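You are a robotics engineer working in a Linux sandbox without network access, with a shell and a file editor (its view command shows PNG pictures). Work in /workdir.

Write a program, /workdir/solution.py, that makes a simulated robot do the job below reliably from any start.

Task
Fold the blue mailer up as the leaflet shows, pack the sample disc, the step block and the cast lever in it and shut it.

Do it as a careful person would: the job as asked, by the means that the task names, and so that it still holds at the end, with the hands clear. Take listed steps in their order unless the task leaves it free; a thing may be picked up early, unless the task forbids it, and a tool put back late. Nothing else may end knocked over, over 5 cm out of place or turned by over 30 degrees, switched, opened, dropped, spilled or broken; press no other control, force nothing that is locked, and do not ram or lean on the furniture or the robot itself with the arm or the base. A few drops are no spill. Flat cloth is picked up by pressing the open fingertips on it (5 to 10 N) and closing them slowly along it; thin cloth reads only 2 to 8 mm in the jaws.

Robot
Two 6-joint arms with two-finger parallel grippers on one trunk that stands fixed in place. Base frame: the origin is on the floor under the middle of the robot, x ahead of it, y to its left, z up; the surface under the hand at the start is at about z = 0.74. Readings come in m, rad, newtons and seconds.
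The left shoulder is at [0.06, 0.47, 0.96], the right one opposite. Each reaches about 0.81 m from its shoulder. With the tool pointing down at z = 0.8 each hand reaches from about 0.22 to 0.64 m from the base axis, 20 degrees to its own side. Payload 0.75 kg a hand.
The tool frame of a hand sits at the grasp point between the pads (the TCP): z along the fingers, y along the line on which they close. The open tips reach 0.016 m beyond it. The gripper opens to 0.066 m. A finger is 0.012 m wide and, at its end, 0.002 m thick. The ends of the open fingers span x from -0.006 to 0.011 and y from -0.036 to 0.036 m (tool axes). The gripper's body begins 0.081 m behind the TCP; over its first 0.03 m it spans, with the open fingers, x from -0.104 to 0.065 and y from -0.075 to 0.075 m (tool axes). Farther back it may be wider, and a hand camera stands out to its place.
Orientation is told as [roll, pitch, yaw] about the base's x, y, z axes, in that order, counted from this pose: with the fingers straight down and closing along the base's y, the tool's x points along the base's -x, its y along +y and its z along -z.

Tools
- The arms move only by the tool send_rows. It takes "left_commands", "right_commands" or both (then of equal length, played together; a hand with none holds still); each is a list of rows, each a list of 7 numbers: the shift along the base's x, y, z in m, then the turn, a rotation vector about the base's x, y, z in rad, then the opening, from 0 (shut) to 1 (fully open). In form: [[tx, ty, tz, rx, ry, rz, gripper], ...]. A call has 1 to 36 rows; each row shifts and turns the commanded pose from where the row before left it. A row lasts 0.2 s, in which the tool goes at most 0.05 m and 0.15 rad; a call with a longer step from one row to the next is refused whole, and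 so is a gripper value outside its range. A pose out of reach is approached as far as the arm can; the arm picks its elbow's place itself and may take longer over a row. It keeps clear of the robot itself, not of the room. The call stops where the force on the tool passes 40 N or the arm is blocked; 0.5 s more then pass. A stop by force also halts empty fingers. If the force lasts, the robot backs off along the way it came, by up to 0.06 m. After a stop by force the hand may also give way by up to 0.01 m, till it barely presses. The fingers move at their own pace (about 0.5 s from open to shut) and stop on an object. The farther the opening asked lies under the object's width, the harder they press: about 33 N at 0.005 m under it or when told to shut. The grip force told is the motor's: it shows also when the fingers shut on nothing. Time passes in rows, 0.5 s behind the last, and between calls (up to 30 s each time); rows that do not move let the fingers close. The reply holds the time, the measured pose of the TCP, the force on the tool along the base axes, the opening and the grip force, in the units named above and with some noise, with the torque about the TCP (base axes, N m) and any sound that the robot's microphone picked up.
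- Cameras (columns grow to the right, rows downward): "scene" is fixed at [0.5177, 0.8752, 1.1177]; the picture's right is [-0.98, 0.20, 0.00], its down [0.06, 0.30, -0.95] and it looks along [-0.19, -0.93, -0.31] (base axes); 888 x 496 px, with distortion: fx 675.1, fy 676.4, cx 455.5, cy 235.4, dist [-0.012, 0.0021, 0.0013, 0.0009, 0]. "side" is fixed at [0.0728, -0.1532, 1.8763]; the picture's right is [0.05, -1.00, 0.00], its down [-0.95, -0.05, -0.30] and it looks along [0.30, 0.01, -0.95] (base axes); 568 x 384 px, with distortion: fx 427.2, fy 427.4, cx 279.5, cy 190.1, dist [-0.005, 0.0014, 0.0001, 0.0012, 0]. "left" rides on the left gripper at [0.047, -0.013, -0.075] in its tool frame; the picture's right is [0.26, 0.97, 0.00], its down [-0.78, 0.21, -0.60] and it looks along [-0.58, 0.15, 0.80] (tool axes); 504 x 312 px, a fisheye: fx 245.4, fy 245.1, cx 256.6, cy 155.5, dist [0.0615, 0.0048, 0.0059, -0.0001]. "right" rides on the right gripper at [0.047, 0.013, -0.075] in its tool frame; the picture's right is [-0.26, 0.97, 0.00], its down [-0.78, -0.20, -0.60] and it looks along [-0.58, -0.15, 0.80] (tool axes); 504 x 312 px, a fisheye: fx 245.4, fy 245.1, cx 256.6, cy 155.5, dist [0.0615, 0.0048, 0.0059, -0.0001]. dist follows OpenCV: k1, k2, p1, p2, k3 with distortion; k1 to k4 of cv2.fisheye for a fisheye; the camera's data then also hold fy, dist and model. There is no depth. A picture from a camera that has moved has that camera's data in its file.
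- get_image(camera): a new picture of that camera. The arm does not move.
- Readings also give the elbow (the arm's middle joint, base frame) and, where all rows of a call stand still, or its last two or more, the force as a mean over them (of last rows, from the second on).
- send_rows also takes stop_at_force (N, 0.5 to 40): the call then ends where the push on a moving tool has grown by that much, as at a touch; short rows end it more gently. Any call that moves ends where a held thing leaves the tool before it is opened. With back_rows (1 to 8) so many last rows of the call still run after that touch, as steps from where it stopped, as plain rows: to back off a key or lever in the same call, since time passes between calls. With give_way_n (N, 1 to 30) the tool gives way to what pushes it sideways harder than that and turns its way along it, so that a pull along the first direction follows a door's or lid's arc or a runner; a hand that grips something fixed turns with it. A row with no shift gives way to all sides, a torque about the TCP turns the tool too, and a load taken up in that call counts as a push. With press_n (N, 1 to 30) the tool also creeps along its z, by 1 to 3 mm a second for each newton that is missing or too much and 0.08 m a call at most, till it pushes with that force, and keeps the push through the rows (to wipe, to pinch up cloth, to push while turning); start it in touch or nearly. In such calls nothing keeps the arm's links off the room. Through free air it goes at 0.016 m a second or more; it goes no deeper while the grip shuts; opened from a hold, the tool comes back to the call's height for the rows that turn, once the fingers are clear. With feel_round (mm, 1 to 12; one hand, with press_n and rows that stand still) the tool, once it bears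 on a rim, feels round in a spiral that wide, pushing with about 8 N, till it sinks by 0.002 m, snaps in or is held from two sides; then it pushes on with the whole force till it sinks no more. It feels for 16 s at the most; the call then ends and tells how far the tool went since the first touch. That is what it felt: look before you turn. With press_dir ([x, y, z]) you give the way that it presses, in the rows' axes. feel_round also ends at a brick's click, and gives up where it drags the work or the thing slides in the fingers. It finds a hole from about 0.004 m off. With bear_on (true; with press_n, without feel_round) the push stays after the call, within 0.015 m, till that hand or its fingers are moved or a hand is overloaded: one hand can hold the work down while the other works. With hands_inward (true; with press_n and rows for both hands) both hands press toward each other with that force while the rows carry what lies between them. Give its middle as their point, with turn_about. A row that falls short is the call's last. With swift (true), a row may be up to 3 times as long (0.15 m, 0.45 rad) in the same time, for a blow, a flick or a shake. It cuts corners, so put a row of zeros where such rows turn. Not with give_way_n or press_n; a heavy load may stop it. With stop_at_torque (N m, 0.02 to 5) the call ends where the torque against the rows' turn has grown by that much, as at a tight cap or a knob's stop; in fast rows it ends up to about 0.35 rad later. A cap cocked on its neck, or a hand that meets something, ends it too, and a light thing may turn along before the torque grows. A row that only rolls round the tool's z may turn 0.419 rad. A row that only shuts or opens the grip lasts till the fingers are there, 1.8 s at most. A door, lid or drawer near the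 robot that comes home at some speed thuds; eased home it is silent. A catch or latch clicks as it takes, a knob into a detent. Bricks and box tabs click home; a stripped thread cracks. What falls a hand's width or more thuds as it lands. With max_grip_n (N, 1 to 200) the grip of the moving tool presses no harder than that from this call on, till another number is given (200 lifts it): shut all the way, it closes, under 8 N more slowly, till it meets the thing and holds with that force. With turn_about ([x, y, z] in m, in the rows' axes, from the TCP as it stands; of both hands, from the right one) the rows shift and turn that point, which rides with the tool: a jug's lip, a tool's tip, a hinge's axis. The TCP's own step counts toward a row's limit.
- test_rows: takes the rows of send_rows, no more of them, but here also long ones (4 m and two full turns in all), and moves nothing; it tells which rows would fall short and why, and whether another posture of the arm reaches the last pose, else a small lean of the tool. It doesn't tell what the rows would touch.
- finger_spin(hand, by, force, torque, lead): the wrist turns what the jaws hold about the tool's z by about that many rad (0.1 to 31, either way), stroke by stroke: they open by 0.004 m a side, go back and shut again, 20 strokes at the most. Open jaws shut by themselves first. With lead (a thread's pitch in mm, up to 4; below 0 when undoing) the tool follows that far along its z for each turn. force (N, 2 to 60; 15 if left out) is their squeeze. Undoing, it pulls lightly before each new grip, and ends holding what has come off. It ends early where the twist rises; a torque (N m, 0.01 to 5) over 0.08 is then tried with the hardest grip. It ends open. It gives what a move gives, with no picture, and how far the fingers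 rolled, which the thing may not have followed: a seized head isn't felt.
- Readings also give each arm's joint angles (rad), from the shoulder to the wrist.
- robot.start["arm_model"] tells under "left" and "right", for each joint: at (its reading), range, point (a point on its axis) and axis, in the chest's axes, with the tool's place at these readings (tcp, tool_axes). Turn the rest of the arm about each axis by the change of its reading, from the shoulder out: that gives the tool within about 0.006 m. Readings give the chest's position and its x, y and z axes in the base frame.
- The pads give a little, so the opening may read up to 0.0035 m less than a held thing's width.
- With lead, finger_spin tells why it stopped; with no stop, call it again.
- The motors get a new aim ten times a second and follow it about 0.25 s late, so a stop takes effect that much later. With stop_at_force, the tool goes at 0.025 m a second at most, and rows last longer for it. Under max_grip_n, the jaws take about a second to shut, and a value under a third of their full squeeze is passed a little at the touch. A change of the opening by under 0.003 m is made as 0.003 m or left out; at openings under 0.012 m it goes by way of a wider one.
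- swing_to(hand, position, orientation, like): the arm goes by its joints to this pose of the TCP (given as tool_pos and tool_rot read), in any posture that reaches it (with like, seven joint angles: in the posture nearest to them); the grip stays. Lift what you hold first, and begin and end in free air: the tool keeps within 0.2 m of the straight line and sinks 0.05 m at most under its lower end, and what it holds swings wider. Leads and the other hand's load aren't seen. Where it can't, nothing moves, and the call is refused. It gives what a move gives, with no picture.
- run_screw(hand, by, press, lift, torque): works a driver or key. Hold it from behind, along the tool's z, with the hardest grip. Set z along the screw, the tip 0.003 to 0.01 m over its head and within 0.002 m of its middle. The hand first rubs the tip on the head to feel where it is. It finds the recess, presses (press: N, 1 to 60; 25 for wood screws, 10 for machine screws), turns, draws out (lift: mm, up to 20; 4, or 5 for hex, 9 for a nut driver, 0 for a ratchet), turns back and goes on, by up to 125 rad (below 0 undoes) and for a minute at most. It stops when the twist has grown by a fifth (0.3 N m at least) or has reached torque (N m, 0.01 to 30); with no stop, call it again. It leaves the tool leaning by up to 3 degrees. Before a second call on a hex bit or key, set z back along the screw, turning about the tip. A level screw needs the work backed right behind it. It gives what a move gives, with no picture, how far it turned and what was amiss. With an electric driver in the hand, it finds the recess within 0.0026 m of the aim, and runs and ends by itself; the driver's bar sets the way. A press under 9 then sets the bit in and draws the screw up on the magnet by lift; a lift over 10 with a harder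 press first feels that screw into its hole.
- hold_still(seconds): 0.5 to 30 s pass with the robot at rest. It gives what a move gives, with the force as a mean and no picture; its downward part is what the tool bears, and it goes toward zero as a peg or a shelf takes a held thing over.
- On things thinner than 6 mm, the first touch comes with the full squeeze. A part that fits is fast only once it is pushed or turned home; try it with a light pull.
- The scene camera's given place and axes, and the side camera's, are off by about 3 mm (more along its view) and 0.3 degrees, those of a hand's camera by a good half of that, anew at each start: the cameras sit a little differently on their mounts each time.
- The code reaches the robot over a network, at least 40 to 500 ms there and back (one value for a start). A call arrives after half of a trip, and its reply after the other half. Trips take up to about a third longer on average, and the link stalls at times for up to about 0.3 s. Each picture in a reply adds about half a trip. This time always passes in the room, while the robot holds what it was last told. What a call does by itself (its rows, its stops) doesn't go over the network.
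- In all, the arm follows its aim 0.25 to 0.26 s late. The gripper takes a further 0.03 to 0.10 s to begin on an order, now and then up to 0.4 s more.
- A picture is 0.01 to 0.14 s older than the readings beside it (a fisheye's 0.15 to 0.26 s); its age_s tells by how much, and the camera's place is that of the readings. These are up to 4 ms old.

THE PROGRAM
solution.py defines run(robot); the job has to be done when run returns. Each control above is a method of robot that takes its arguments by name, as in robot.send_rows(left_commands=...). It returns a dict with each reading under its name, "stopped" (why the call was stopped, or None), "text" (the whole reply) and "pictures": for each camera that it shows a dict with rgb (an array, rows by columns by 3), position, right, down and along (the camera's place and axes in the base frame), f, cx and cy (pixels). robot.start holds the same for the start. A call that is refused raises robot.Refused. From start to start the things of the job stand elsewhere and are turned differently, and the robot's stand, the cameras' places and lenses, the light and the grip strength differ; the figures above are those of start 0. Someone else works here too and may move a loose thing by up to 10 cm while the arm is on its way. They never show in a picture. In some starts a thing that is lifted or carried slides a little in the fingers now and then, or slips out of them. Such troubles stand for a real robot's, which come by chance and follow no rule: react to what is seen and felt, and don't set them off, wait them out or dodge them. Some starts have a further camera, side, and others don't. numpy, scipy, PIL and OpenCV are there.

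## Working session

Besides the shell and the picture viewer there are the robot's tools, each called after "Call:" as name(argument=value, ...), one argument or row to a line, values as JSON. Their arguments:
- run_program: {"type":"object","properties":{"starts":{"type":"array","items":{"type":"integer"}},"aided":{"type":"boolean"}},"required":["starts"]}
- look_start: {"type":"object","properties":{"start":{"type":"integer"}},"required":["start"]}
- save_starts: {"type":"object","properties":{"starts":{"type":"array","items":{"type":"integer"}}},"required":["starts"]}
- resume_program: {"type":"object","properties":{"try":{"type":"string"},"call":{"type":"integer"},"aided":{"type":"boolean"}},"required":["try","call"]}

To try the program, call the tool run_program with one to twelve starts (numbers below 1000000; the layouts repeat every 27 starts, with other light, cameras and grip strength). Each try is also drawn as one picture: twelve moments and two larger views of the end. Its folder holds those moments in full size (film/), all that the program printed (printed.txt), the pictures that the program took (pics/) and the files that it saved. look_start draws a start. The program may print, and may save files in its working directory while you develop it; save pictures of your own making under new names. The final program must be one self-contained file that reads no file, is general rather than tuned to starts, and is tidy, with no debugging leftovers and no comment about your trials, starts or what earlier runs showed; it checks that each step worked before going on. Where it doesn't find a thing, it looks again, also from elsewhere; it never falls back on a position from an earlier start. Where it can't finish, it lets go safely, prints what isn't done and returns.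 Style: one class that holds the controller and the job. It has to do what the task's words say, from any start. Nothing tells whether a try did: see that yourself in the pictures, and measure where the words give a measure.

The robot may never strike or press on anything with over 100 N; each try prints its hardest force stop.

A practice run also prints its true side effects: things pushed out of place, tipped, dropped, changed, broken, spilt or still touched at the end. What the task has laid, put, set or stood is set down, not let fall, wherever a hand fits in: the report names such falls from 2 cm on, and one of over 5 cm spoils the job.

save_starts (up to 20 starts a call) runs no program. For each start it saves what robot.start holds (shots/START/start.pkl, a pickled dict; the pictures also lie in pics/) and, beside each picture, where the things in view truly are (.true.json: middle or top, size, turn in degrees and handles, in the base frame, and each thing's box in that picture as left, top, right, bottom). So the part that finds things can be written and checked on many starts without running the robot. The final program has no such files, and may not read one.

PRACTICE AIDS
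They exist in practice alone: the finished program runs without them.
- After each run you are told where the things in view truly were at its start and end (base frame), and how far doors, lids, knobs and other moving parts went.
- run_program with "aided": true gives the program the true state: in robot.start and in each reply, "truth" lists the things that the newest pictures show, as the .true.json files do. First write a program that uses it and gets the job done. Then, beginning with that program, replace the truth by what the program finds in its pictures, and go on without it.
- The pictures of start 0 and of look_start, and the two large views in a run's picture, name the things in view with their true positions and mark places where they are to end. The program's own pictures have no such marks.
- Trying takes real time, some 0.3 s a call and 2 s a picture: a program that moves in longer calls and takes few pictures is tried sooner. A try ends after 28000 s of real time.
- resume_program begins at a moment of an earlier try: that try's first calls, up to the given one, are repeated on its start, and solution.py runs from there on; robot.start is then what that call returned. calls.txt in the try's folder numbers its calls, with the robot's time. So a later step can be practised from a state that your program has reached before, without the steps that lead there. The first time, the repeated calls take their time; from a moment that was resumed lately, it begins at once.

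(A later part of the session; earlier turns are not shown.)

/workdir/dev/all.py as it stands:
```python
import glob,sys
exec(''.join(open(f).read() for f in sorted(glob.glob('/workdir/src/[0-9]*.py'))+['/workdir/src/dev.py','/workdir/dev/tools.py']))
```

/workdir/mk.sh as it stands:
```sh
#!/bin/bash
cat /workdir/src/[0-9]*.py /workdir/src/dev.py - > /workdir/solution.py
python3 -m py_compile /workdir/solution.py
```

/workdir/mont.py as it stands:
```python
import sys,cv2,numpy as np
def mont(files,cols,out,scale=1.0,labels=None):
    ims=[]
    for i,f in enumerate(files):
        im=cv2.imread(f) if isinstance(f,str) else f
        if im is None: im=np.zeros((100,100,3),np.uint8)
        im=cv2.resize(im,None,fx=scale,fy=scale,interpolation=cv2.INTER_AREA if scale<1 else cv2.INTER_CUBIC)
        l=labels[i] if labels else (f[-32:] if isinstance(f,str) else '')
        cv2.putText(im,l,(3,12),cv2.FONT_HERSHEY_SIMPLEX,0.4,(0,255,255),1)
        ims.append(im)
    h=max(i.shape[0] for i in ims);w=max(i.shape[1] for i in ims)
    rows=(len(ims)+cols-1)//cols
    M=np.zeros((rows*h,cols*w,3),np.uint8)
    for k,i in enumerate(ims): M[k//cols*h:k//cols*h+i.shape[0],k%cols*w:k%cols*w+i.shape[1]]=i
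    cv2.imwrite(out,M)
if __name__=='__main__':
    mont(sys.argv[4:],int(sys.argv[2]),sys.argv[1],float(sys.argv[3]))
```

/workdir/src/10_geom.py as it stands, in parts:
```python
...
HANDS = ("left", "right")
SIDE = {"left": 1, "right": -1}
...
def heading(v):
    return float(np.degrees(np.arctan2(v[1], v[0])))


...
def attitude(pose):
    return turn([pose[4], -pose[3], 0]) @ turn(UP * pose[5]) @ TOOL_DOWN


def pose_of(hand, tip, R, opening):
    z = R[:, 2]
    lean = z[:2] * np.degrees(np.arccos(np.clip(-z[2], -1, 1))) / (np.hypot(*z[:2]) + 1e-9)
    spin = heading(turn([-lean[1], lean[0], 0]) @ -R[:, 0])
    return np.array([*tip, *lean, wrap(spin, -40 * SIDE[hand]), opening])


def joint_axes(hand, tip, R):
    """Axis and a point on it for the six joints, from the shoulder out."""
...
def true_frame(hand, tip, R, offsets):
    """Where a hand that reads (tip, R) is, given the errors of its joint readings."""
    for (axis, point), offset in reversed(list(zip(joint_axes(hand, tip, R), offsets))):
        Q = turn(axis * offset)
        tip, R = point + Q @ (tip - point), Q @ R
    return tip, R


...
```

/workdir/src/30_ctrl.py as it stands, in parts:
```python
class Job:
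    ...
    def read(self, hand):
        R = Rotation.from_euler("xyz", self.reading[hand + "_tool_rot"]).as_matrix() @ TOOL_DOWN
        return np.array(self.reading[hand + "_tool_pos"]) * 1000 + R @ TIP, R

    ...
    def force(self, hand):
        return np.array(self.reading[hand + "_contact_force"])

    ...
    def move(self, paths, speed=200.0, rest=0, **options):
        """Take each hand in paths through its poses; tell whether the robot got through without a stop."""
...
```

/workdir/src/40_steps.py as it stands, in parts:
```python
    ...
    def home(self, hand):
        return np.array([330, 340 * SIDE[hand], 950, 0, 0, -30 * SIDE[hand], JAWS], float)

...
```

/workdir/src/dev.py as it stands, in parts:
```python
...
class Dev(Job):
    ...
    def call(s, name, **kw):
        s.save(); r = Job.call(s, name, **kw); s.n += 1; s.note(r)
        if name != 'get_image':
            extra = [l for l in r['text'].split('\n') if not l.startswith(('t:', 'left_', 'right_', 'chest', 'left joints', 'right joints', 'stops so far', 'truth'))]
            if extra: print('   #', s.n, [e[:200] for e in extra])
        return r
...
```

Call:
run_program(
  starts=[20],
  aided=true,
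)

```text
start 20: the program ran to its end; ended at 117 s after 85 calls; force stops 0; side effects: none; picture: runs/011_start20/film.png
truly, at the start (base frame, m): blue mailer middle [0.325, 0.051, 0.741], turned -93.0 degrees; sample disc middle [0.596, 0.25, 0.748], turned -76.0 degrees; blue mailer inside top [0.329, 0.051, 0.743], turned -93.0 degrees; step block middle [0.46, 0.274, 0.748], turned 102.0 degrees; cast lever middle [0.391, -0.224, 0.748], turned -147.0 degrees; blue mailer left inner wall middle [0.335, 0.259, 0.741], turned to 0.0 degrees (shut 90.0, open 0.0); blue mailer left wall top middle [0.333, 0.221, 0.741], turned to 0.0 degrees (shut 90.0, open 0.0); blue mailer left back ear middle [0.425, 0.168, 0.741], turned to 0.0 degrees (shut 90.0, open 0.0); blue mailer left outer wall middle [0.331, 0.184, 0.741], turned to 0.0 degrees (shut 90.0, open 0.0); blue mailer left lid wing middle [0.521, 0.154, 0.741], turned to 0.0 degrees (shut 90.0, open 0.0); blue mailer right outer wall middle [0.318, -0.082, 0.741], turned to 0.0 degrees (shut 90.0, open 0.0); blue mailer right front ear middle [0.224, -0.067, 0.741], turned to -0.0 degrees (shut 90.0, open 0.0); blue mailer right wall top middle [0.316, -0.12, 0.741], turned to 0.0 degrees (shut 90.0, open 0.0); blue mailer right inner wall middle [0.314, -0.157, 0.741], turned to 0.0 degrees (shut 90.0, open 0.0); blue mailer left front ear middle [0.236, 0.178, 0.741], turned to -0.0 degrees (shut 90.0, open 0.0); blue mailer right back ear middle [0.413, -0.076, 0.741], turned to 0.0 degrees (shut 90.0, open 0.0)
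truly, at the end (base frame, m): blue mailer middle [0.309, 0.086, 0.742], turned -92.0 degrees; sample disc middle [0.596, 0.25, 0.748], turned -76.0 degrees; blue mailer inside top [0.313, 0.086, 0.743], turned -92.0 degrees; step block middle [0.46, 0.274, 0.748], turned 102.0 degrees; cast lever middle [0.391, -0.224, 0.748], turned -147.0 degrees; blue mailer back wall middle [0.405, 0.084, 0.742], turned to 0.0 degrees (shut 90.0, open 0.0); blue mailer right back ear middle [0.4, -0.039, 0.742], turned to 0.0 degrees (shut 90.0, open 0.0); blue mailer lid middle [0.499, 0.081, 0.742], turned to -0.0 degrees (shut 90.0, open 0.0); blue mailer left back ear middle [0.407, 0.206, 0.742], turned to 0.0 degrees (shut 90.0, open 0.0); blue mailer right outer wall middle [0.305, -0.047, 0.741], turned to -0.0 degrees (shut 90.0, open 0.0); blue mailer left outer wall middle [0.312, 0.219, 0.742], turned to 0.0 degrees (shut 90.0, open 0.0); blue mailer front wall middle [0.213, 0.089, 0.742], turned to -0.0 degrees (shut 90.0, open 0.0); blue mailer right lid wing middle [0.496, -0.032, 0.742], turned to 0.0 degrees (shut 90.0, open 0.0); blue mailer left lid wing middle [0.503, 0.194, 0.742], turned to 0.0 degrees (shut 90.0, open 0.0); blue mailer right wall top middle [0.304, -0.084, 0.741], turned to 0.0 degrees (shut 90.0, open 0.0); blue mailer left wall top middle [0.313, 0.257, 0.742], turned to -0.0 degrees (shut 90.0, open 0.0)
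truly, parts that move: blue mailer left inner wall turns from 90 (shut) to 0 (open) degrees: 0 at the start, 0 to 0 on the way, 0 at the end; blue mailer left wall top turns from 90 (shut) to 0 (open) degrees: 0 at the start, 0 to 0 on the way, -0 at the end; blue mailer left back ear turns from 90 (shut) to 0 (open) degrees: 0 at the start, 0 to 0 on the way, 0 at the end; blue mailer left outer wall turns from 90 (shut) to 0 (open) degrees: 0 at the start, 0 to 0 on the way, 0 at the end; blue mailer left lid wing turns from 90 (shut) to 0 (open) degrees: 0 at the start, 0 to 0 on the way, 0 at the end; blue mailer right outer wall turns from 90 (shut) to 0 (open) degrees: 0 at the start, 0 to 0.1 on the way, -0 at the end; blue mailer right front ear turns from 90 (shut) to 0 (open) degrees: -0 at the start, -0 to -0 on the way, 0 at the end; blue mailer right wall top turns from 90 (shut) to 0 (open) degrees: 0 at the start, 0 to 0 on the way, 0 at the end
4 19.5  1.8 -0.7 -0.3] F [0.  0.4 1.2] w 0.0
 44  l at [247.1 370.6  18.2] err [-1.4  0.8 -1.8 -0.4  0.2  0.2] F [-2.1  0.7  1. ] w 0.0
 45  l at [248.4 369.8   6.9] err [-0.2 -0.2  1.9 -0.1  0.2  0.1] F [-2.4  0.8  0.4] w 0.0
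{'name': 'sample disc', 'centre': [0.596, 0.25, 0.748], 'size': [0.05, 0.05, 0.016], 'yaw': -76.0, 'tilt': 0, 'foot_top_z': [0.74, 0.756], 'n': 47}
 49  l at [126.5 229.1  35.7] err [ 1.3  1.2  5.7 -1.7  5.9  0.3] F [0.1 0.7 0.7] w 65.6
 52  l at [125.  228.6  28.8] err [-0.2  0.7 -1.2 -0.   0.   0. ] F [ 3.3 -1.6 -2.5] w 65.6
 54  l at [129.9 226.3  17.3] err [ 4.6 -1.8 12.3  1.3 -0.6  0.1] F [0.6 0.4 0.6] w 65.6
 55  l at [128.6 226.1  14. ] err [ 3.3 -2.   9.   1.2 -0.8 -0.1] F [ 1.  -0.2  0.2] w 0.0
 56  l at [263.8 280.3  29.1] err [ 0.9 -0.3  9.1  0.7 -0.6  0.2] F [-1.   0.7  2. ] w 0.0
 58  l at [262.3 280.6  20.2] err [-0.6  0.1  0.2  0.4 -0.5  0.1] F [-2.8  0.9  0.9] w 0.0
 59  l at [261.6 280.2   4.5] err [-1.2 -0.2 -0.5 -0.1 -0.4  0.2] F [-4.5  1.6  1.9] w 0.0
{'name': 'step block', 'centre': [0.46, 0.274, 0.748], 'size': [0.082, 0.03, 0.017], 'yaw': 102.0, 'tilt': 0, 'foot_top_z': [0.74, 0.757], 'n': 61}
 69  l at [28.5  0.5  6.7] err [-1.5  0.6 -3.3 -0.3  0.2 -0. ] F [ 0.9 -1.5 -1.9] w 65.6
 71  l at [28.3  0.7  7.1] err [-1.6  0.8 -0.4 -0.3  0.3 -0.1] F [ 0.5 -1.6 -0.8] w 65.6
 71  TRUE (325,51,-3.0)  tilt 0
 72  l at [28.8  0.3  7.2] err [-1.2  0.3  2.2 -0.2  0.1 -0.1] F [ 0.6 -0.6 -0.7] w 65.6
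 72  TRUE (325,51,-3.0)  tilt 0
 73  l at [29.5 -0.9  7.2] err [-0.5 -0.9  4.7 -0.1 -0.2 -0.1] F [ 1.  -0.3  0.5] w 65.6
 73  TRUE (325,51,-3.0)  tilt 0
 74  l at [30.2 -1.7  7.3] err [ 0.1 -1.7  7.3  0.2 -0.4 -0.1] F [ 0.9 -1.3 -0.7] w 65.6
 74  TRUE (325,51,-3.0)  tilt 0
 75  l at [30.8 -2.3  7.3] err [ 0.6 -2.3  9.8  0.3 -0.6 -0. ] F [-0.3 -1.3 -0.1] w 65.6
 75  TRUE (325,51,-3.0)  tilt 0
 76  l at [31.2 -2.9  7.2] err [ 1.1 -2.9 12.2  0.4 -0.9 -0.1] F [-0.3 -0.1  1.9] w 65.6
 76  TRUE (325,51,-3.0)  tilt 0
 78  l at [-0.7 13.6  2.8] err [-2.3 -7.8  7.8  0.1 -4.1 -1.6] F [ 1.9 -4.4  2.8] w 65.6
 78  TRUE (323,56,-3.0)  tilt 0
 79  l at [4.4 8.9 4.4] err [ -1.4 -10.3   9.4   1.2  -7.2  -1.8] F [ 3.1 -5.   3.2] w 65.6
 79  TRUE (320,69,-2.0)  tilt 0
 80  l at [9.9 2.1 6.6] err [  1.6 -12.4  11.6   3.3  -9.9  -1.5] F [ 3.7 -4.8  4.9] w 65.2
 80  TRUE (315,79,-2.0)  tilt 0
 81  l at [17.7 -5.1  8.8] err [  5.1 -12.3  13.8   6.  -11.4  -1.5] F [ 3.  -3.   6.8] w 65.2
 81  TRUE (310,85,-2.0)  tilt 0
 85  TRUE (309,86,-2.0)  tilt 0
```

```bash
cd /workdir && head -20 runs/011_start20/printed.txt | cut -c1-700; python3 mont.py v/a.png 2 1.0 runs/011_start20/p03[5-9]_left.png runs/011_start20/p053_left.png runs/011_start20/p070_left.png runs/011_start20/p077_side.png; ls runs/011_start20 | grep png | tr '\n' ' '
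```

```text
   # 12 ['left hand out of reach, approached as far as the arm can: row 16 (row 16: joint 6 at its end (1 is at the shoulder); short by 0.008 m and 0.087 rad)']
   # 25 ['right hand out of reach, approached as far as the arm can: row 17 (row 17: joint 6 at its end (1 is at the shoulder); short by 0.006 m and 0.07 rad)']
   # 27 ['right hand out of reach, approached as far as the arm can: row 8 (row 8: the arm is stretched; short by 0.005 m and 0.017 rad)']
(324,52,-2.8)  2771 0.9454111224837939 {'x': np.float64(1.2557242862394438), 'y': np.float64(1.1101447172134629), 'yaw': np.float64(0.14148195115954745)} {'left': array([-0.6,  0.6, -0.6,  2.9,  1.7,  0.8]), 'right': array([-0.5,  0. , -0. ,  1.4,  0.4, -2.2])} {'left': array([-1.8,  2.2, -1. ,  0. , -0. , -0. ]), 'right': array([-2. , -1.4, -0.4, -0.1, -0.2, -0. ]), 'scene': array([-3.1, 13.9, -1. ,  0.1,  0.1,  0. ]), 'side': array([-2.6, -2.3,  7.7, -0.1,  0.2,  0.1])}
 29  TRUE (325,51,-3.0)  tilt 0
 31  l at [255.4 187.9  38. ] err [ -7.9 -22.2   8.   -4.4  -6.1  13.1] F [ 0.8 -0.1  0.2] w 66.0
 35  l at [261.1 210.9  25.7] err [-1.1  0.6 -4.3 -0.4  0.3 -0.6] F [ 1.   0.2 -1.7] w 66.0
 37  l at [268.7 208.2  24.5] err [ 6.3 -2.6 19.5  1.6 -0.6 -0.7] F [0.6 0.  0.7] w 66.0
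 38  l at [268.4 208.6  22.1] err [ 6.1 -2.2 17.1  1.5 -0.5 -0.3] F [-1.6  1.2  0.9] w 0.0
 39  l at [254.1 368.8  39.5] err [ 5.5 -1.4 19.5  1.8 -0.7 -0.3] F [0.  0.4 1.2] w 0.0
 44  l at [247.1 370.6  18.2] err [-1.4  0.8 -1.8 -0.4  0.2  0.2] F [-2.1  0.7  1. ] w 0.0
 45  l at [248.4 369.8   6.9] err [-0.2 -0.2  1.9 -0.1  0.2  0.1] F [-2.4  0.8  0.4] w 0.0
{'name': 'sample disc', 'centre': [0.596, 0.25, 0.748], 'size': [0.05, 0.05, 0.016], 'yaw': -76.0, 'tilt': 0, 'foot_top_z': [0.74, 0.756], 'n': 47}
 49  l at [126.5 229.1  35.7] err [ 1.3  1.2  5.7 -1.7  5.9  0.3] F [0.1 0.7 0.7] w 65.6
 52  l at [125.  228.6  28.8] err [-0.2  0.7 -1.2 -0.   0.   0. ] F [ 3.3 -1.6 -2.5] w 65.6
 54  l at [129.9 226.3  17.3] err [ 4.6 -1.8 12.3  1.3 -0.6  0.1] F [0.6 0.4 0.6] w 65.6
 55  l at [128.6 226.1  14. ] err [ 3.3 -2.   9.   1.2 -0.8 -0.1] F [ 1.  -0.2  0.2] w 0.0
 56  l at [263.8 280.3  29.1] err [ 0.9 -0.3  9.1  0.7 -0.6  0.2] F [-1.   0.7  2. ] w 0.0
 58  l at [262.3 280.6  20.2] err [-0.6  0.1  0.2  0.4 -0.5  0.1] F [-2.8  0.9  0.9] w 0.0
 59  l at [261.6 280.2   4.5] err [-1.2 -0.2 -0.5 -0.1 -0.4  0.2] F [-4.5  1.6  1.9] w 0.0
film.png p002_scene.png p003_side.png p005_left.png p007_left.png p009_left.png p011_left.png p013_left.png p015_left.png p018_right.png p020_right.png p022_right.png p024_right.png p026_right.png p028_right.png p030_side.png p036_left.png p040_left.png p048_side.png p053_left.png p057_left.png p063_side.png p064_scene.png p070_left.png p077_side.png p083_side.png p084_scene.png p085_left.png 
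```

View /workdir/v/a.png

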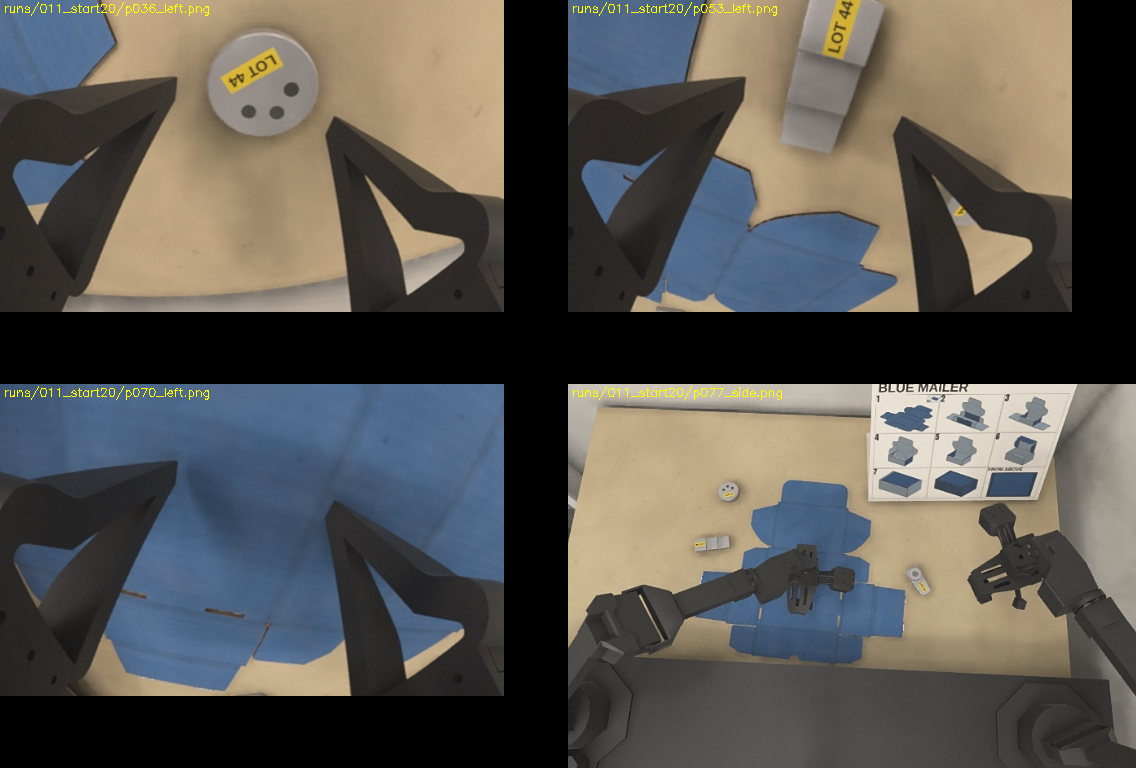

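```bash
cd /workdir && cat >> dev/tools.py <<'EOF'
def qof(h,p,R):
    A=joint_axes(h,p,R); S,E,W=A[0][1],A[2][1],A[3][1]; n,f,m,z=A[1][0],A[3][0],A[4][0],A[5][0]; u=np.degrees(np.arccos((E-S)[2]/306))*np.sign((E-S)[:2]@(W-S)[:2])
    return np.array([heading(W-S),u,-np.degrees(np.arcsin(f[2]))-u,np.degrees(np.arctan2(np.cross(n,m)@f,n@m)),np.degrees(np.arccos(f@z)),np.degrees(np.arctan2(np.cross(m,R[:,1])@z,m@R[:,1]))])
def states(run):
    st=pickle.load(open(f'/workdir/runs/{run}/state.pkl','rb')); out={}
    for n in st: j=Dev.__new__(Dev); j.__dict__.update(pickle.loads(st[n])); out[n]=j
    return out
EOF
python3 - <<'EOF'
exec(open('dev/all.py').read())
np.set_printoptions(precision=2)
S=states('011_start20'); h='left'
for n in range(30,82):
    a,b=S[n-1],S[n]
    # state n-1 was saved just before call n: its 'sent' is the command of call n
    sent=a.sent[h]; rd=b.read(h)
    print(n,f"t{b.reading['t']:.1f}",'cmd',qof(h,*sent),'e',qof(h,*rd)-qof(h,*sent),'dz',round(rd[0][2]-sent[0][2],1),b.force(h))
EOF
```

```text
30 t54.1 cmd [-25.77   3.85  15.48  -0.    70.67   4.23] e [ 1.31  1.54 -3.43 -7.88  4.04 -9.59] dz 11.0 [ 1.9 -0.7  0.4]
31 t58.6 cmd [-21.77  71.49 -58.37  -2.87  75.22   6.83] e [  0.47   2.57  -6.29  -7.36   5.61 -11.56] dz 9.2 [ 0.8 -0.1  0.2]
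32 t59.5 cmd [-22.31  71.49 -56.92   1.56  72.95  12.4 ] e [  0.87   4.1   -9.07  -7.82   8.18 -11.51] dz 5.7 [-6.2  2.5  1.2]
33 t60.4 cmd [-22.98  68.87 -51.69   5.85  68.51  17.45] e [  0.72   5.9  -10.18  -8.04   9.54 -10.26] dz -9.5 [ 6.8 -3.3 -1. ]
34 t61.4 cmd [-22.73  66.6  -49.11   5.87  65.82  17.48] e [  0.43   5.29  -9.02  -7.73   8.92 -10.01] dz -9.7 [ 7.3 -3.  -1.5]
35 t62.4 cmd [-22.3   66.23 -49.28   4.96  66.14  17.15] e [ 0.47  5.82 -9.34 -7.67  9.25 -9.81] dz -13.0 [ 1.   0.2 -1.7]
36 t62.4 cmd [-22.3   66.23 -49.28   4.96  66.14  17.15] e [ 0.47  5.82 -9.34 -7.67  9.25 -9.81] dz -13.0 [ 1.   0.2 -1.7]
37 t64.0 cmd [-22.3   68.5  -48.79   5.13  63.4   16.74] e [ 0.51  3.6  -9.72 -7.95  9.65 -9.29] dz 11.0 [0.6 0.  0.7]
38 t65.9 cmd [-22.3   68.5  -48.79   5.13  63.4   16.74] e [ 0.53  3.87 -9.8  -7.91  9.61 -9.62] dz 8.6 [-1.6  1.2  0.9]
39 t68.4 cmd [ -6.13  56.61 -28.19   3.82  52.87  32.39] e [ 0.21  1.64 -5.9  -7.23  9.46 -9.15] dz 10.5 [0.  0.4 1.2]
40 t68.4 cmd [ -6.13  56.61 -28.19   3.82  52.87  32.39] e [ 0.21  1.64 -5.9  -7.23  9.46 -9.15] dz 10.5 [0.  0.4 1.2]
41 t69.6 cmd [ -6.22  57.81 -28.48   4.25  53.47  31.79] e [ 0.31  1.47 -5.55 -7.7   8.78 -8.48] dz 10.8 [ 0.1 -0.3  1.3]
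42 t70.5 cmd [ -6.32  58.77 -28.72   4.76  53.48  31.09] e [ 0.4   1.35 -5.12 -7.69  8.82 -8.65] dz 9.7 [-3.1  0.9  1. ]
43 t71.4 cmd [ -6.41  59.03 -29.06   4.83  53.39  31.18] e [ 0.41  1.7  -5.39 -7.69  9.32 -8.86] dz 7.6 [-5.4 -0.3  0.6]
44 t72.3 cmd [ -6.44  58.82 -28.93   4.87  52.96  31.33] e [ 0.4   1.85 -5.42 -7.55  9.51 -9.02] dz 6.1 [-2.1  0.7  1. ]
45 t73.4 cmd [ -6.44  60.47 -28.94   5.03  51.34  31.06] e [ 0.3   1.41 -5.44 -7.66  9.67 -8.81] dz 9.8 [-2.4  0.8  0.4]
46 t75.1 cmd [ -6.44  60.47 -28.94   5.03  51.34  31.06] e [ 0.3   1.45 -5.42 -7.75  9.16 -8.35] dz 9.4 [0.9 0.5 0.4]
47 t76.2 cmd [ -6.44  53.49 -30.27   4.33  59.57  32.35] e [ 0.35  3.61 -5.53 -7.09  8.87 -9.73] dz -8.3 [ 0.3 -0.6 -1.6]
48 t76.2 cmd [ -6.44  53.49 -30.27   4.33  59.57  32.35] e [ 0.35  3.61 -5.53 -7.09  8.87 -9.73] dz -8.3 [ 0.3 -0.6 -1.6]
49 t79.0 cmd [-26.91  43.91  -1.46   8.36  43.28  55.26] e [-0.89  2.42 -8.26 -6.06 12.86 -9.69] dz 13.0 [0.1 0.7 0.7]
50 t79.9 cmd [-25.28  42.65   2.07   3.77  37.16  59.97] e [ -1.08   3.79  -8.23  -4.8   13.48 -10.56] dz 0.8 [ 3.1 -1.9 -1.8]
51 t81.0 cmd [-24.88  41.07   3.     1.89  35.67  61.47] e [ -0.96   3.9   -8.52  -4.73  13.71 -10.76] dz 0.6 [ 3.  -1.2 -1.8]
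52 t81.8 cmd [-24.93  40.6    3.46   1.9   35.29  61.42] e [ -0.91   3.84  -8.24  -4.75  13.44 -10.7 ] dz -0.2 [ 3.3 -1.6 -2.5]
53 t81.8 cmd [-24.93  40.6    3.46   1.9   35.29  61.42] e [ -0.91   3.84  -8.24  -4.75  13.44 -10.7 ] dz -0.2 [ 3.3 -1.6 -2.5]
54 t83.3 cmd [-24.93  43.96   3.6    2.33  31.8   60.9 ] e [ -0.91   1.87  -8.23  -5.22  13.92 -10.21] dz 13.4 [0.6 0.4 0.6]
55 t85.2 cmd [-24.93  43.96   3.6    2.33  31.8   60.9 ] e [-0.94  2.16 -7.96 -5.42 13.42 -9.96] dz 10.1 [ 1.  -0.2  0.2]
56 t87.4 cmd [-13.92  60.17 -32.81  -1.51  51.53  75.29] e [ -1.21   4.59 -11.97  -1.78  15.99 -13.86] dz 10.1 [-1.   0.7  2. ]
57 t87.4 cmd [-13.92  60.17 -32.81  -1.51  51.53  75.29] e [ -1.21   4.59 -11.97  -1.78  15.99 -13.86] dz 10.1 [-1.   0.7  2. ]
58 t88.6 cmd [-14.06  61.23 -33.45  -1.09  51.78  75.07] e [ -1.11   4.3  -11.06  -2.16  15.06 -13.62] dz 8.5 [-2.8  0.9  0.9]
59 t89.7 cmd [-14.06  62.86 -33.49  -1.05  50.19  75.01] e [ -1.15   4.52 -11.5   -2.21  15.74 -13.64] dz 7.8 [-4.5  1.6  1.9]
60 t91.5 cmd [-14.06  62.86 -33.49  -1.05  50.19  75.01] e [ -1.14   4.52 -11.47  -2.23  15.24 -13.56] dz 7.7 [1.  0.1 1.3]
61 t92.6 cmd [-14.06  56.04 -34.8   -1.22  58.32  75.31] e [ -1.15   7.3  -12.65  -1.94  15.48 -13.98] dz -10.3 [ 0.6 -0.1 -1.6]
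62 t94.9 cmd [-23.88  -1.2   22.91   0.49  58.26  16.73] e [ 1.6   2.68 -4.37 -8.37  5.   -7.43] dz 8.3 [ 3.4 -0.4 -0.6]
63 t94.9 cmd [-23.88  -1.2   22.91   0.49  58.26  16.73] e [ 1.6   2.68 -4.37 -8.37  5.   -7.43] dz 8.3 [ 3.4 -0.4 -0.6]
64 t94.9 cmd [-23.88  -1.2   22.91   0.49  58.26  16.73] e [ 1.6   2.68 -4.37 -8.37  5.   -7.43] dz 8.3 [ 3.4 -0.4 -0.6]
65 t98.7 cmd [-55.59  54.17 -16.8    6.52  45.71  43.44] e [  0.38   4.26 -11.78  -7.19  14.01  -8.01] dz 11.5 [-0.4  0.4 -0.5]
66 t99.6 cmd [-55.1   53.65 -15.33   4.6   43.6   44.92] e [  0.39   4.76 -11.91  -6.47  14.2   -8.74] dz 7.4 [ 1.3 -1.9  0.4]
67 t100.5 cmd [-55.03  53.03 -14.76   3.68  43.1   45.74] e [  0.32   5.38 -11.69  -6.16  13.93  -8.79] dz 0.9 [ 1.9 -3.1 -0.7]
68 t101.4 cmd [-54.96  52.37 -14.75   3.28  43.21  45.89] e [  0.31   5.87 -11.59  -6.52  13.7   -8.36] dz -3.7 [ 3.  -3.9 -1.2]
69 t102.4 cmd [-54.94  51.86 -14.84   3.61  43.44  45.41] e [  0.26   6.09 -11.55  -6.61  13.66  -8.4 ] dz -5.8 [ 0.9 -1.5 -1.9]
70 t102.4 cmd [-54.94  51.86 -14.84   3.61  43.44  45.41] e [  0.26   6.09 -11.55  -6.61  13.66  -8.4 ] dz -5.8 [ 0.9 -1.5 -1.9]
71 t103.7 cmd [-54.94  52.15 -14.83   3.64  43.15  45.37] e [  0.27   5.77 -11.59  -6.66  14.1   -8.28] dz -2.9 [ 0.5 -1.6 -0.8]
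72 t104.6 cmd [-54.94  52.44 -14.82   3.68  42.85  45.32] e [  0.28   5.44 -11.53  -6.71  14.17  -8.21] dz -0.4 [ 0.6 -0.6 -0.7]
73 t105.5 cmd [-54.94  52.74 -14.82   3.71  42.55  45.27] e [  0.29   5.16 -11.58  -6.78  14.16  -8.13] dz 2.2 [ 1.  -0.3  0.5]
74 t106.4 cmd [-54.94  53.04 -14.83   3.74  42.26  45.22] e [  0.27   4.81 -11.51  -6.77  14.11  -8.11] dz 4.8 [ 0.9 -1.3 -0.7]
75 t107.3 cmd [-54.94  53.34 -14.84   3.78  41.97  45.17] e [  0.28   4.51 -11.52  -6.81  14.21  -8.11] dz 7.4 [-0.3 -1.3 -0.1]
76 t108.2 cmd [-54.94  53.65 -14.85   3.82  41.68  45.12] e [  0.28   4.16 -11.38  -6.86  14.13  -7.99] dz 9.7 [-0.3 -0.1  1.9]
77 t108.2 cmd [-54.94  53.65 -14.85   3.82  41.68  45.12] e [  0.28   4.16 -11.38  -6.86  14.13  -7.99] dz 9.7 [-0.3 -0.1  1.9]
78 t110.2 cmd [-53.91  53.15 -13.89   3.67  41.12  22.97] e [ 0.53  3.38 -8.68 -9.49  9.96 -4.71] dz 5.9 [ 1.9 -4.4  2.8]
79 t111.7 cmd [-52.82  52.61 -12.81   3.52  40.5    0.86] e [  0.82   1.7   -5.37 -11.05   5.35  -2.99] dz 7.9 [ 3.1 -5.   3.2]
80 t113.2 cmd [-51.7   52.01 -11.61   3.36  39.8  -21.22] e [  0.92   0.17  -2.37 -11.59   0.67  -2.53] dz 10.4 [ 3.7 -4.8  4.9]
81 t114.7 cmd [-50.59  51.37 -10.29   3.21  39.03 -43.3 ] e [  0.7   -1.19   0.33 -10.36  -3.48  -3.42] dz 12.5 [ 3.  -3.   6.8]
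```

```bash
cd /workdir && cat >> src/dev.py <<'EOF'
def qof(h,p,R):
    A=joint_axes(h,p,R); S,E,W=A[0][1],A[2][1],A[3][1]; n,f,m,z=A[1][0],A[3][0],A[4][0],A[5][0]; u=np.degrees(np.arccos((E-S)[2]/306))*np.sign((E-S)[:2]@(W-S)[:2])
    return np.array([heading(W-S),u,-np.degrees(np.arcsin(f[2]))-u,np.degrees(np.arctan2(np.cross(n,m)@f,n@m)),np.degrees(np.arccos(f@z)),np.degrees(np.arctan2(np.cross(m,R[:,1])@z,m@R[:,1]))])
EOF
./mk.sh <<'EOF'
def run(robot):
    np.set_printoptions(precision=2)
    j=Dev(robot); j.move({h:[j.home(h)] for h in HANDS}); out=[]
    for h in HANDS: print(h,j.reading[h+'_tool_pos'],robot.start[h+'_tool_pos'],robot.start[h+'_tool_rot'])
    for (x,y,z,t,sp) in [(330,340,900,0,-30),(330,200,860,0,-90),(400,200,950,20,0),(380,250,840,50,0),(350,150,850,40,-90),(350,150,850,0,-150),(400,420,850,0,0),(300,330,830,55,0)]:
        base={h:np.array([x,y*s,z,0,-s*t,sp*s,66.]) for h,s in SIDE.items()}
        j.move({h:[base[h]] for h in HANDS})
        def at(d): return {h:[pose_of(h,*true_frame(h,base[h][:3],attitude(base[h]),np.full(6,d)),66)] for h in HANDS}
        for seq in ((-4,0),(4,0)):
            j.move(at(seq[0]),speed=120)
            j.move(at(0),speed=120)
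            for k in range(2):
                for h in HANDS: out.append((h,x,y,z,t,seq[0],k,qof(h,*j.sent[h]),qof(h,*j.read(h))-qof(h,*j.sent[h]),j.force(h),j.read(h)[0]-j.sent[h][0]))
                if k==0: j.call('hold_still',seconds=1.5)
    pickle.dump(out,open('out.pkl','wb'))
EOF
```

```text
(no output)
```

Call:
run_program(
  starts=[20,3,41],
)

```text
start 20: the program ran to its end; ended at 110 s after 57 calls; force stops 0; side effects: none; picture: runs/012_start20/film.png
truly, at the start (base frame, m): blue mailer middle [0.325, 0.051, 0.741], turned -93.0 degrees; sample disc middle [0.596, 0.25, 0.748], turned -76.0 degrees; blue mailer inside top [0.329, 0.051, 0.743], turned -93.0 degrees; step block middle [0.46, 0.274, 0.748], turned 102.0 degrees; cast lever middle [0.391, -0.224, 0.748], turned -147.0 degrees; blue mailer left inner wall middle [0.335, 0.259, 0.741], turned to 0.0 degrees (shut 90.0, open 0.0); blue mailer left wall top middle [0.333, 0.221, 0.741], turned to 0.0 degrees (shut 90.0, open 0.0); blue mailer left back ear middle [0.425, 0.168, 0.741], turned to 0.0 degrees (shut 90.0, open 0.0); blue mailer left outer wall middle [0.331, 0.184, 0.741], turned to 0.0 degrees (shut 90.0, open 0.0); blue mailer left lid wing middle [0.521, 0.154, 0.741], turned to 0.0 degrees (shut 90.0, open 0.0); blue mailer right outer wall middle [0.318, -0.082, 0.741], turned to 0.0 degrees (shut 90.0, open 0.0); blue mailer right front ear middle [0.224, -0.067, 0.741], turned to -0.0 degrees (shut 90.0, open 0.0); blue mailer right wall top middle [0.316, -0.12, 0.741], turned to 0.0 degrees (shut 90.0, open 0.0); blue mailer right inner wall middle [0.314, -0.157, 0.741], turned to 0.0 degrees (shut 90.0, open 0.0); blue mailer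 left front ear middle [0.236, 0.178, 0.741], turned to -0.0 degrees (shut 90.0, open 0.0); blue mailer right back ear middle [0.413, -0.076, 0.741], turned to 0.0 degrees (shut 90.0, open 0.0)
truly, at the end (base frame, m): blue mailer middle [0.325, 0.051, 0.741], turned -93.0 degrees; sample disc middle [0.596, 0.25, 0.748], turned -76.0 degrees; blue mailer inside top [0.329, 0.051, 0.743], turned -93.0 degrees; step block middle [0.46, 0.274, 0.748], turned 102.0 degrees; cast lever middle [0.391, -0.224, 0.748], turned -147.0 degrees; blue mailer left inner wall middle [0.335, 0.259, 0.741], turned to 0.0 degrees (shut 90.0, open 0.0); blue mailer left wall top middle [0.333, 0.221, 0.741], turned to 0.0 degrees (shut 90.0, open 0.0); blue mailer left outer wall middle [0.331, 0.184, 0.741], turned to 0.0 degrees (shut 90.0, open 0.0); blue mailer left front ear middle [0.236, 0.178, 0.741], turned to -0.0 degrees (shut 90.0, open 0.0); blue mailer right inner wall middle [0.314, -0.157, 0.741], turned to 0.0 degrees (shut 90.0, open 0.0); blue mailer left back ear middle [0.425, 0.168, 0.741], turned to 0.0 degrees (shut 90.0, open 0.0); blue mailer right wall top middle [0.316, -0.12, 0.741], turned to 0.0 degrees (shut 90.0, open 0.0); blue mailer right outer wall middle [0.318, -0.082, 0.741], turned to 0.0 degrees (shut 90.0, open 0.0); blue mailer front wall middle [0.229, 0.056, 0.741], turned to 0.0 degrees (shut 90.0, open 0.0); blue mailer right front ear middle [0.224, -0.067, 0.741], turned to -0.0 degrees (shut 90.0, open 0.0); blue mailer right back ear middle [0.413, -0.076, 0.741], turned to 0.0 degrees (shut 90.0, open 0.0)
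truly, parts that move: blue mailer left inner wall turns from 90 (shut) to 0 (open) degrees: 0 at the start, 0 to 0 on the way, 0 at the end; blue mailer left wall top turns from 90 (shut) to 0 (open) degrees: 0 at the start, 0 to 0 on the way, 0 at the end; blue mailer left back ear turns from 90 (shut) to 0 (open) degrees: 0 at the start, 0 to 0 on the way, 0 at the end; blue mailer left outer wall turns from 90 (shut) to 0 (open) degrees: 0 at the start, 0 to 0 on the way, 0 at the end; blue mailer left lid wing turns from 90 (shut) to 0 (open) degrees: 0 at the start, 0 to 0 on the way, 0 at the end; blue mailer right outer wall turns from 90 (shut) to 0 (open) degrees: 0 at the start, 0 to 0 on the way, 0 at the end; blue mailer right front ear turns from 90 (shut) to 0 (open) degrees: -0 at the start, -0 to -0 on the way, -0 at the end; blue mailer right wall top turns from 90 (shut) to 0 (open) degrees: 0 at the start, 0 to 0 on the way, 0 at the end
left [0.3347, 0.3384, 0.9666] [0.4238, 0.3395, 0.9663] [0.007, 0.014, -0.002]
right [0.3332, -0.3368, 0.9691] [0.2802, -0.0679, 1.0523] [-0.012, 0.007, 0.005]

start 3: the program ran to its end; ended at 101 s after 57 calls; force stops 0; side effects: none; picture: runs/012_start3/film.png
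truly, at the start (base frame, m): blue mailer middle [0.292, 0.071, 0.741], turned -92.0 degrees; sample disc middle [0.448, 0.26, 0.748], turned -125.0 degrees; blue mailer inside top [0.296, 0.071, 0.743], turned -92.0 degrees; step block middle [0.317, 0.346, 0.748], turned 174.0 degrees; cast lever middle [0.554, -0.241, 0.748], turned 75.0 degrees; blue mailer left inner wall middle [0.299, 0.279, 0.741], turned to 0.0 degrees (shut 90.0, open 0.0); blue mailer right back ear middle [0.383, -0.055, 0.741], turned to 0.0 degrees (shut 90.0, open 0.0); blue mailer left wall top middle [0.298, 0.242, 0.741], turned to 0.0 degrees (shut 90.0, open 0.0); blue mailer right outer wall middle [0.288, -0.062, 0.741], turned to 0.0 degrees (shut 90.0, open 0.0); blue mailer right wall top middle [0.286, -0.1, 0.741], turned to 0.0 degrees (shut 90.0, open 0.0); blue mailer left back ear middle [0.391, 0.19, 0.741], turned to 0.0 degrees (shut 90.0, open 0.0); blue mailer left outer wall middle [0.297, 0.204, 0.741], turned to 0.0 degrees (shut 90.0, open 0.0); blue mailer right inner wall middle [0.285, -0.137, 0.741], turned to 0.0 degrees (shut 90.0, open 0.0); blue mailer back wall middle [0.388, 0.067, 0.741], turned to -0.0 degrees (shut 90.0, open 0.0); blue mailer right lid wing middle [0.479, -0.049, 0.741], turned to 0.0 degrees (shut 90.0, open 0.0); blue mailer right front ear middle [0.193, -0.048, 0.741], turned to -0.0 degrees (shut 90.0, open 0.0)
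truly, at the end (base frame, m): blue mailer middle [0.292, 0.071, 0.741], turned -92.0 degrees; sample disc middle [0.448, 0.26, 0.748], turned -125.0 degrees; blue mailer inside top [0.296, 0.071, 0.743], turned -92.0 degrees; step block middle [0.317, 0.346, 0.748], turned 174.0 degrees; cast lever middle [0.554, -0.241, 0.748], turned 75.0 degrees; blue mailer left inner wall middle [0.299, 0.279, 0.741], turned to 0.0 degrees (shut 90.0, open 0.0); blue mailer left wall top middle [0.298, 0.242, 0.741], turned to 0.0 degrees (shut 90.0, open 0.0); blue mailer left outer wall middle [0.297, 0.204, 0.741], turned to 0.0 degrees (shut 90.0, open 0.0); blue mailer left back ear middle [0.391, 0.19, 0.741], turned to 0.0 degrees (shut 90.0, open 0.0); blue mailer left front ear middle [0.202, 0.196, 0.741], turned to -0.0 degrees (shut 90.0, open 0.0); blue mailer right inner wall middle [0.285, -0.137, 0.741], turned to 0.0 degrees (shut 90.0, open 0.0); blue mailer left lid wing middle [0.487, 0.177, 0.741], turned to 0.0 degrees (shut 90.0, open 0.0); blue mailer right wall top middle [0.286, -0.1, 0.741], turned to 0.0 degrees (shut 90.0, open 0.0); blue mailer right outer wall middle [0.288, -0.062, 0.741], turned to 0.0 degrees (shut 90.0, open 0.0); blue mailer back wall middle [0.388, 0.067, 0.741], turned to -0.0 degrees (shut 90.0, open 0.0); blue mailer front wall middle [0.196, 0.074, 0.741], turned to 0.0 degrees (shut 90.0, open 0.0)
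truly, parts that move: blue mailer left inner wall turns from 90 (shut) to 0 (open) degrees: 0 at the start, 0 to 0 on the way, 0 at the end; blue mailer right back ear turns from 90 (shut) to 0 (open) degrees: 0 at the start, 0 to 0 on the way, 0 at the end; blue mailer left wall top turns from 90 (shut) to 0 (open) degrees: 0 at the start, 0 to 0 on the way, 0 at the end; blue mailer right outer wall turns from 90 (shut) to 0 (open) degrees: 0 at the start, 0 to 0 on the way, 0 at the end; blue mailer right wall top turns from 90 (shut) to 0 (open) degrees: 0 at the start, 0 to 0 on the way, 0 at the end; blue mailer left back ear turns from 90 (shut) to 0 (open) degrees: 0 at the start, 0 to 0 on the way, 0 at the end; blue mailer left outer wall turns from 90 (shut) to 0 (open) degrees: 0 at the start, 0 to 0 on the way, 0 at the end; blue mailer right inner wall turns from 90 (shut) to 0 (open) degrees: 0 at the start, 0 to 0 on the way, 0 at the end
left [0.3348, 0.3359, 0.9659] [0.3689, 0.3161, 0.9971] [0.005, 0.012, 0.0]
right [0.3354, -0.3384, 0.9736] [0.3488, -0.0492, 1.0115] [-0.014, 0.011, 0.003]

start 41: the program ran to its end; ended at 105 s after 57 calls; force stops 0; side effects: none; picture: runs/012_start41/film.png
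truly, at the start (base frame, m): blue mailer middle [0.286, 0.089, 0.741], turned -104.0 degrees; sample disc middle [0.622, 0.296, 0.748], turned 176.0 degrees; blue mailer inside top [0.29, 0.089, 0.743], turned -104.0 degrees; step block middle [0.437, 0.291, 0.748], turned 121.0 degrees; cast lever middle [0.496, -0.226, 0.748], turned 48.0 degrees; blue mailer left inner wall middle [0.336, 0.292, 0.741], turned to 0.0 degrees (shut 90.0, open 0.0); blue mailer left wall top middle [0.327, 0.255, 0.741], turned to 0.0 degrees (shut 90.0, open 0.0); blue mailer right back ear middle [0.349, -0.052, 0.741], turned to 0.0 degrees (shut 90.0, open 0.0); blue mailer left back ear middle [0.407, 0.186, 0.741], turned to 0.0 degrees (shut 90.0, open 0.0); blue mailer left outer wall middle [0.318, 0.219, 0.741], turned to 0.0 degrees (shut 90.0, open 0.0); blue mailer right outer wall middle [0.254, -0.04, 0.741], turned to 0.0 degrees (shut 90.0, open 0.0); blue mailer right lid wing middle [0.445, -0.066, 0.741], turned to 0.0 degrees (shut 90.0, open 0.0); blue mailer right wall top middle [0.245, -0.076, 0.741], turned to 0.0 degrees (shut 90.0, open 0.0); blue mailer back wall middle [0.379, 0.067, 0.741], turned to -0.0 degrees (shut 90.0, open 0.0); blue mailer right inner wall middle [0.236, -0.113, 0.741], turned to 0.0 degrees (shut 90.0, open 0.0); blue mailer lid middle [0.471, 0.044, 0.741], turned to -0.0 degrees (shut 90.0, open 0.0)
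truly, at the end (base frame, m): blue mailer middle [0.286, 0.089, 0.741], turned -104.0 degrees; sample disc middle [0.622, 0.296, 0.748], turned 176.0 degrees; blue mailer inside top [0.29, 0.089, 0.743], turned -104.0 degrees; step block middle [0.437, 0.291, 0.748], turned 121.0 degrees; cast lever middle [0.496, -0.226, 0.748], turned 48.0 degrees; blue mailer left inner wall middle [0.336, 0.292, 0.741], turned to 0.0 degrees (shut 90.0, open 0.0); blue mailer left wall top middle [0.327, 0.255, 0.741], turned to 0.0 degrees (shut 90.0, open 0.0); blue mailer left outer wall middle [0.318, 0.219, 0.741], turned to 0.0 degrees (shut 90.0, open 0.0); blue mailer left front ear middle [0.223, 0.231, 0.741], turned to -0.0 degrees (shut 90.0, open 0.0); blue mailer left back ear middle [0.407, 0.186, 0.741], turned to 0.0 degrees (shut 90.0, open 0.0); blue mailer right inner wall middle [0.236, -0.113, 0.741], turned to 0.0 degrees (shut 90.0, open 0.0); blue mailer front wall middle [0.193, 0.112, 0.741], turned to 0.0 degrees (shut 90.0, open 0.0); blue mailer left lid wing middle [0.498, 0.154, 0.741], turned to 0.0 degrees (shut 90.0, open 0.0); blue mailer right wall top middle [0.245, -0.076, 0.741], turned to 0.0 degrees (shut 90.0, open 0.0); blue mailer back wall middle [0.379, 0.067, 0.741], turned to -0.0 degrees (shut 90.0, open 0.0); blue mailer right back ear middle [0.349, -0.052, 0.741], turned to 0.0 degrees (shut 90.0, open 0.0)
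truly, parts that move: blue mailer left inner wall turns from 90 (shut) to 0 (open) degrees: 0 at the start, 0 to 0 on the way, 0 at the end; blue mailer left wall top turns from 90 (shut) to 0 (open) degrees: 0 at the start, 0 to 0 on the way, 0 at the end; blue mailer right back ear turns from 90 (shut) to 0 (open) degrees: 0 at the start, 0 to 0 on the way, 0 at the end; blue mailer left back ear turns from 90 (shut) to 0 (open) degrees: 0 at the start, 0 to 0 on the way, 0 at the end; blue mailer left outer wall turns from 90 (shut) to 0 (open) degrees: 0 at the start, 0 to 0 on the way, 0 at the end; blue mailer right outer wall turns from 90 (shut) to 0 (open) degrees: 0 at the start, 0 to 0 on the way, 0 at the end; blue mailer right lid wing turns from 90 (shut) to 0 (open) degrees: 0 at the start, 0 to 0 on the way, 0 at the end; blue mailer right wall top turns from 90 (shut) to 0 (open) degrees: 0 at the start, 0 to 0 on the way, 0 at the end
left [0.3337, 0.3373, 0.9666] [0.4297, 0.3629, 0.9785] [0.003, 0.014, -0.002]
right [0.3364, -0.3391, 0.9696] [0.3496, -0.0423, 1.0278] [-0.016, 0.01, 0.005]
```

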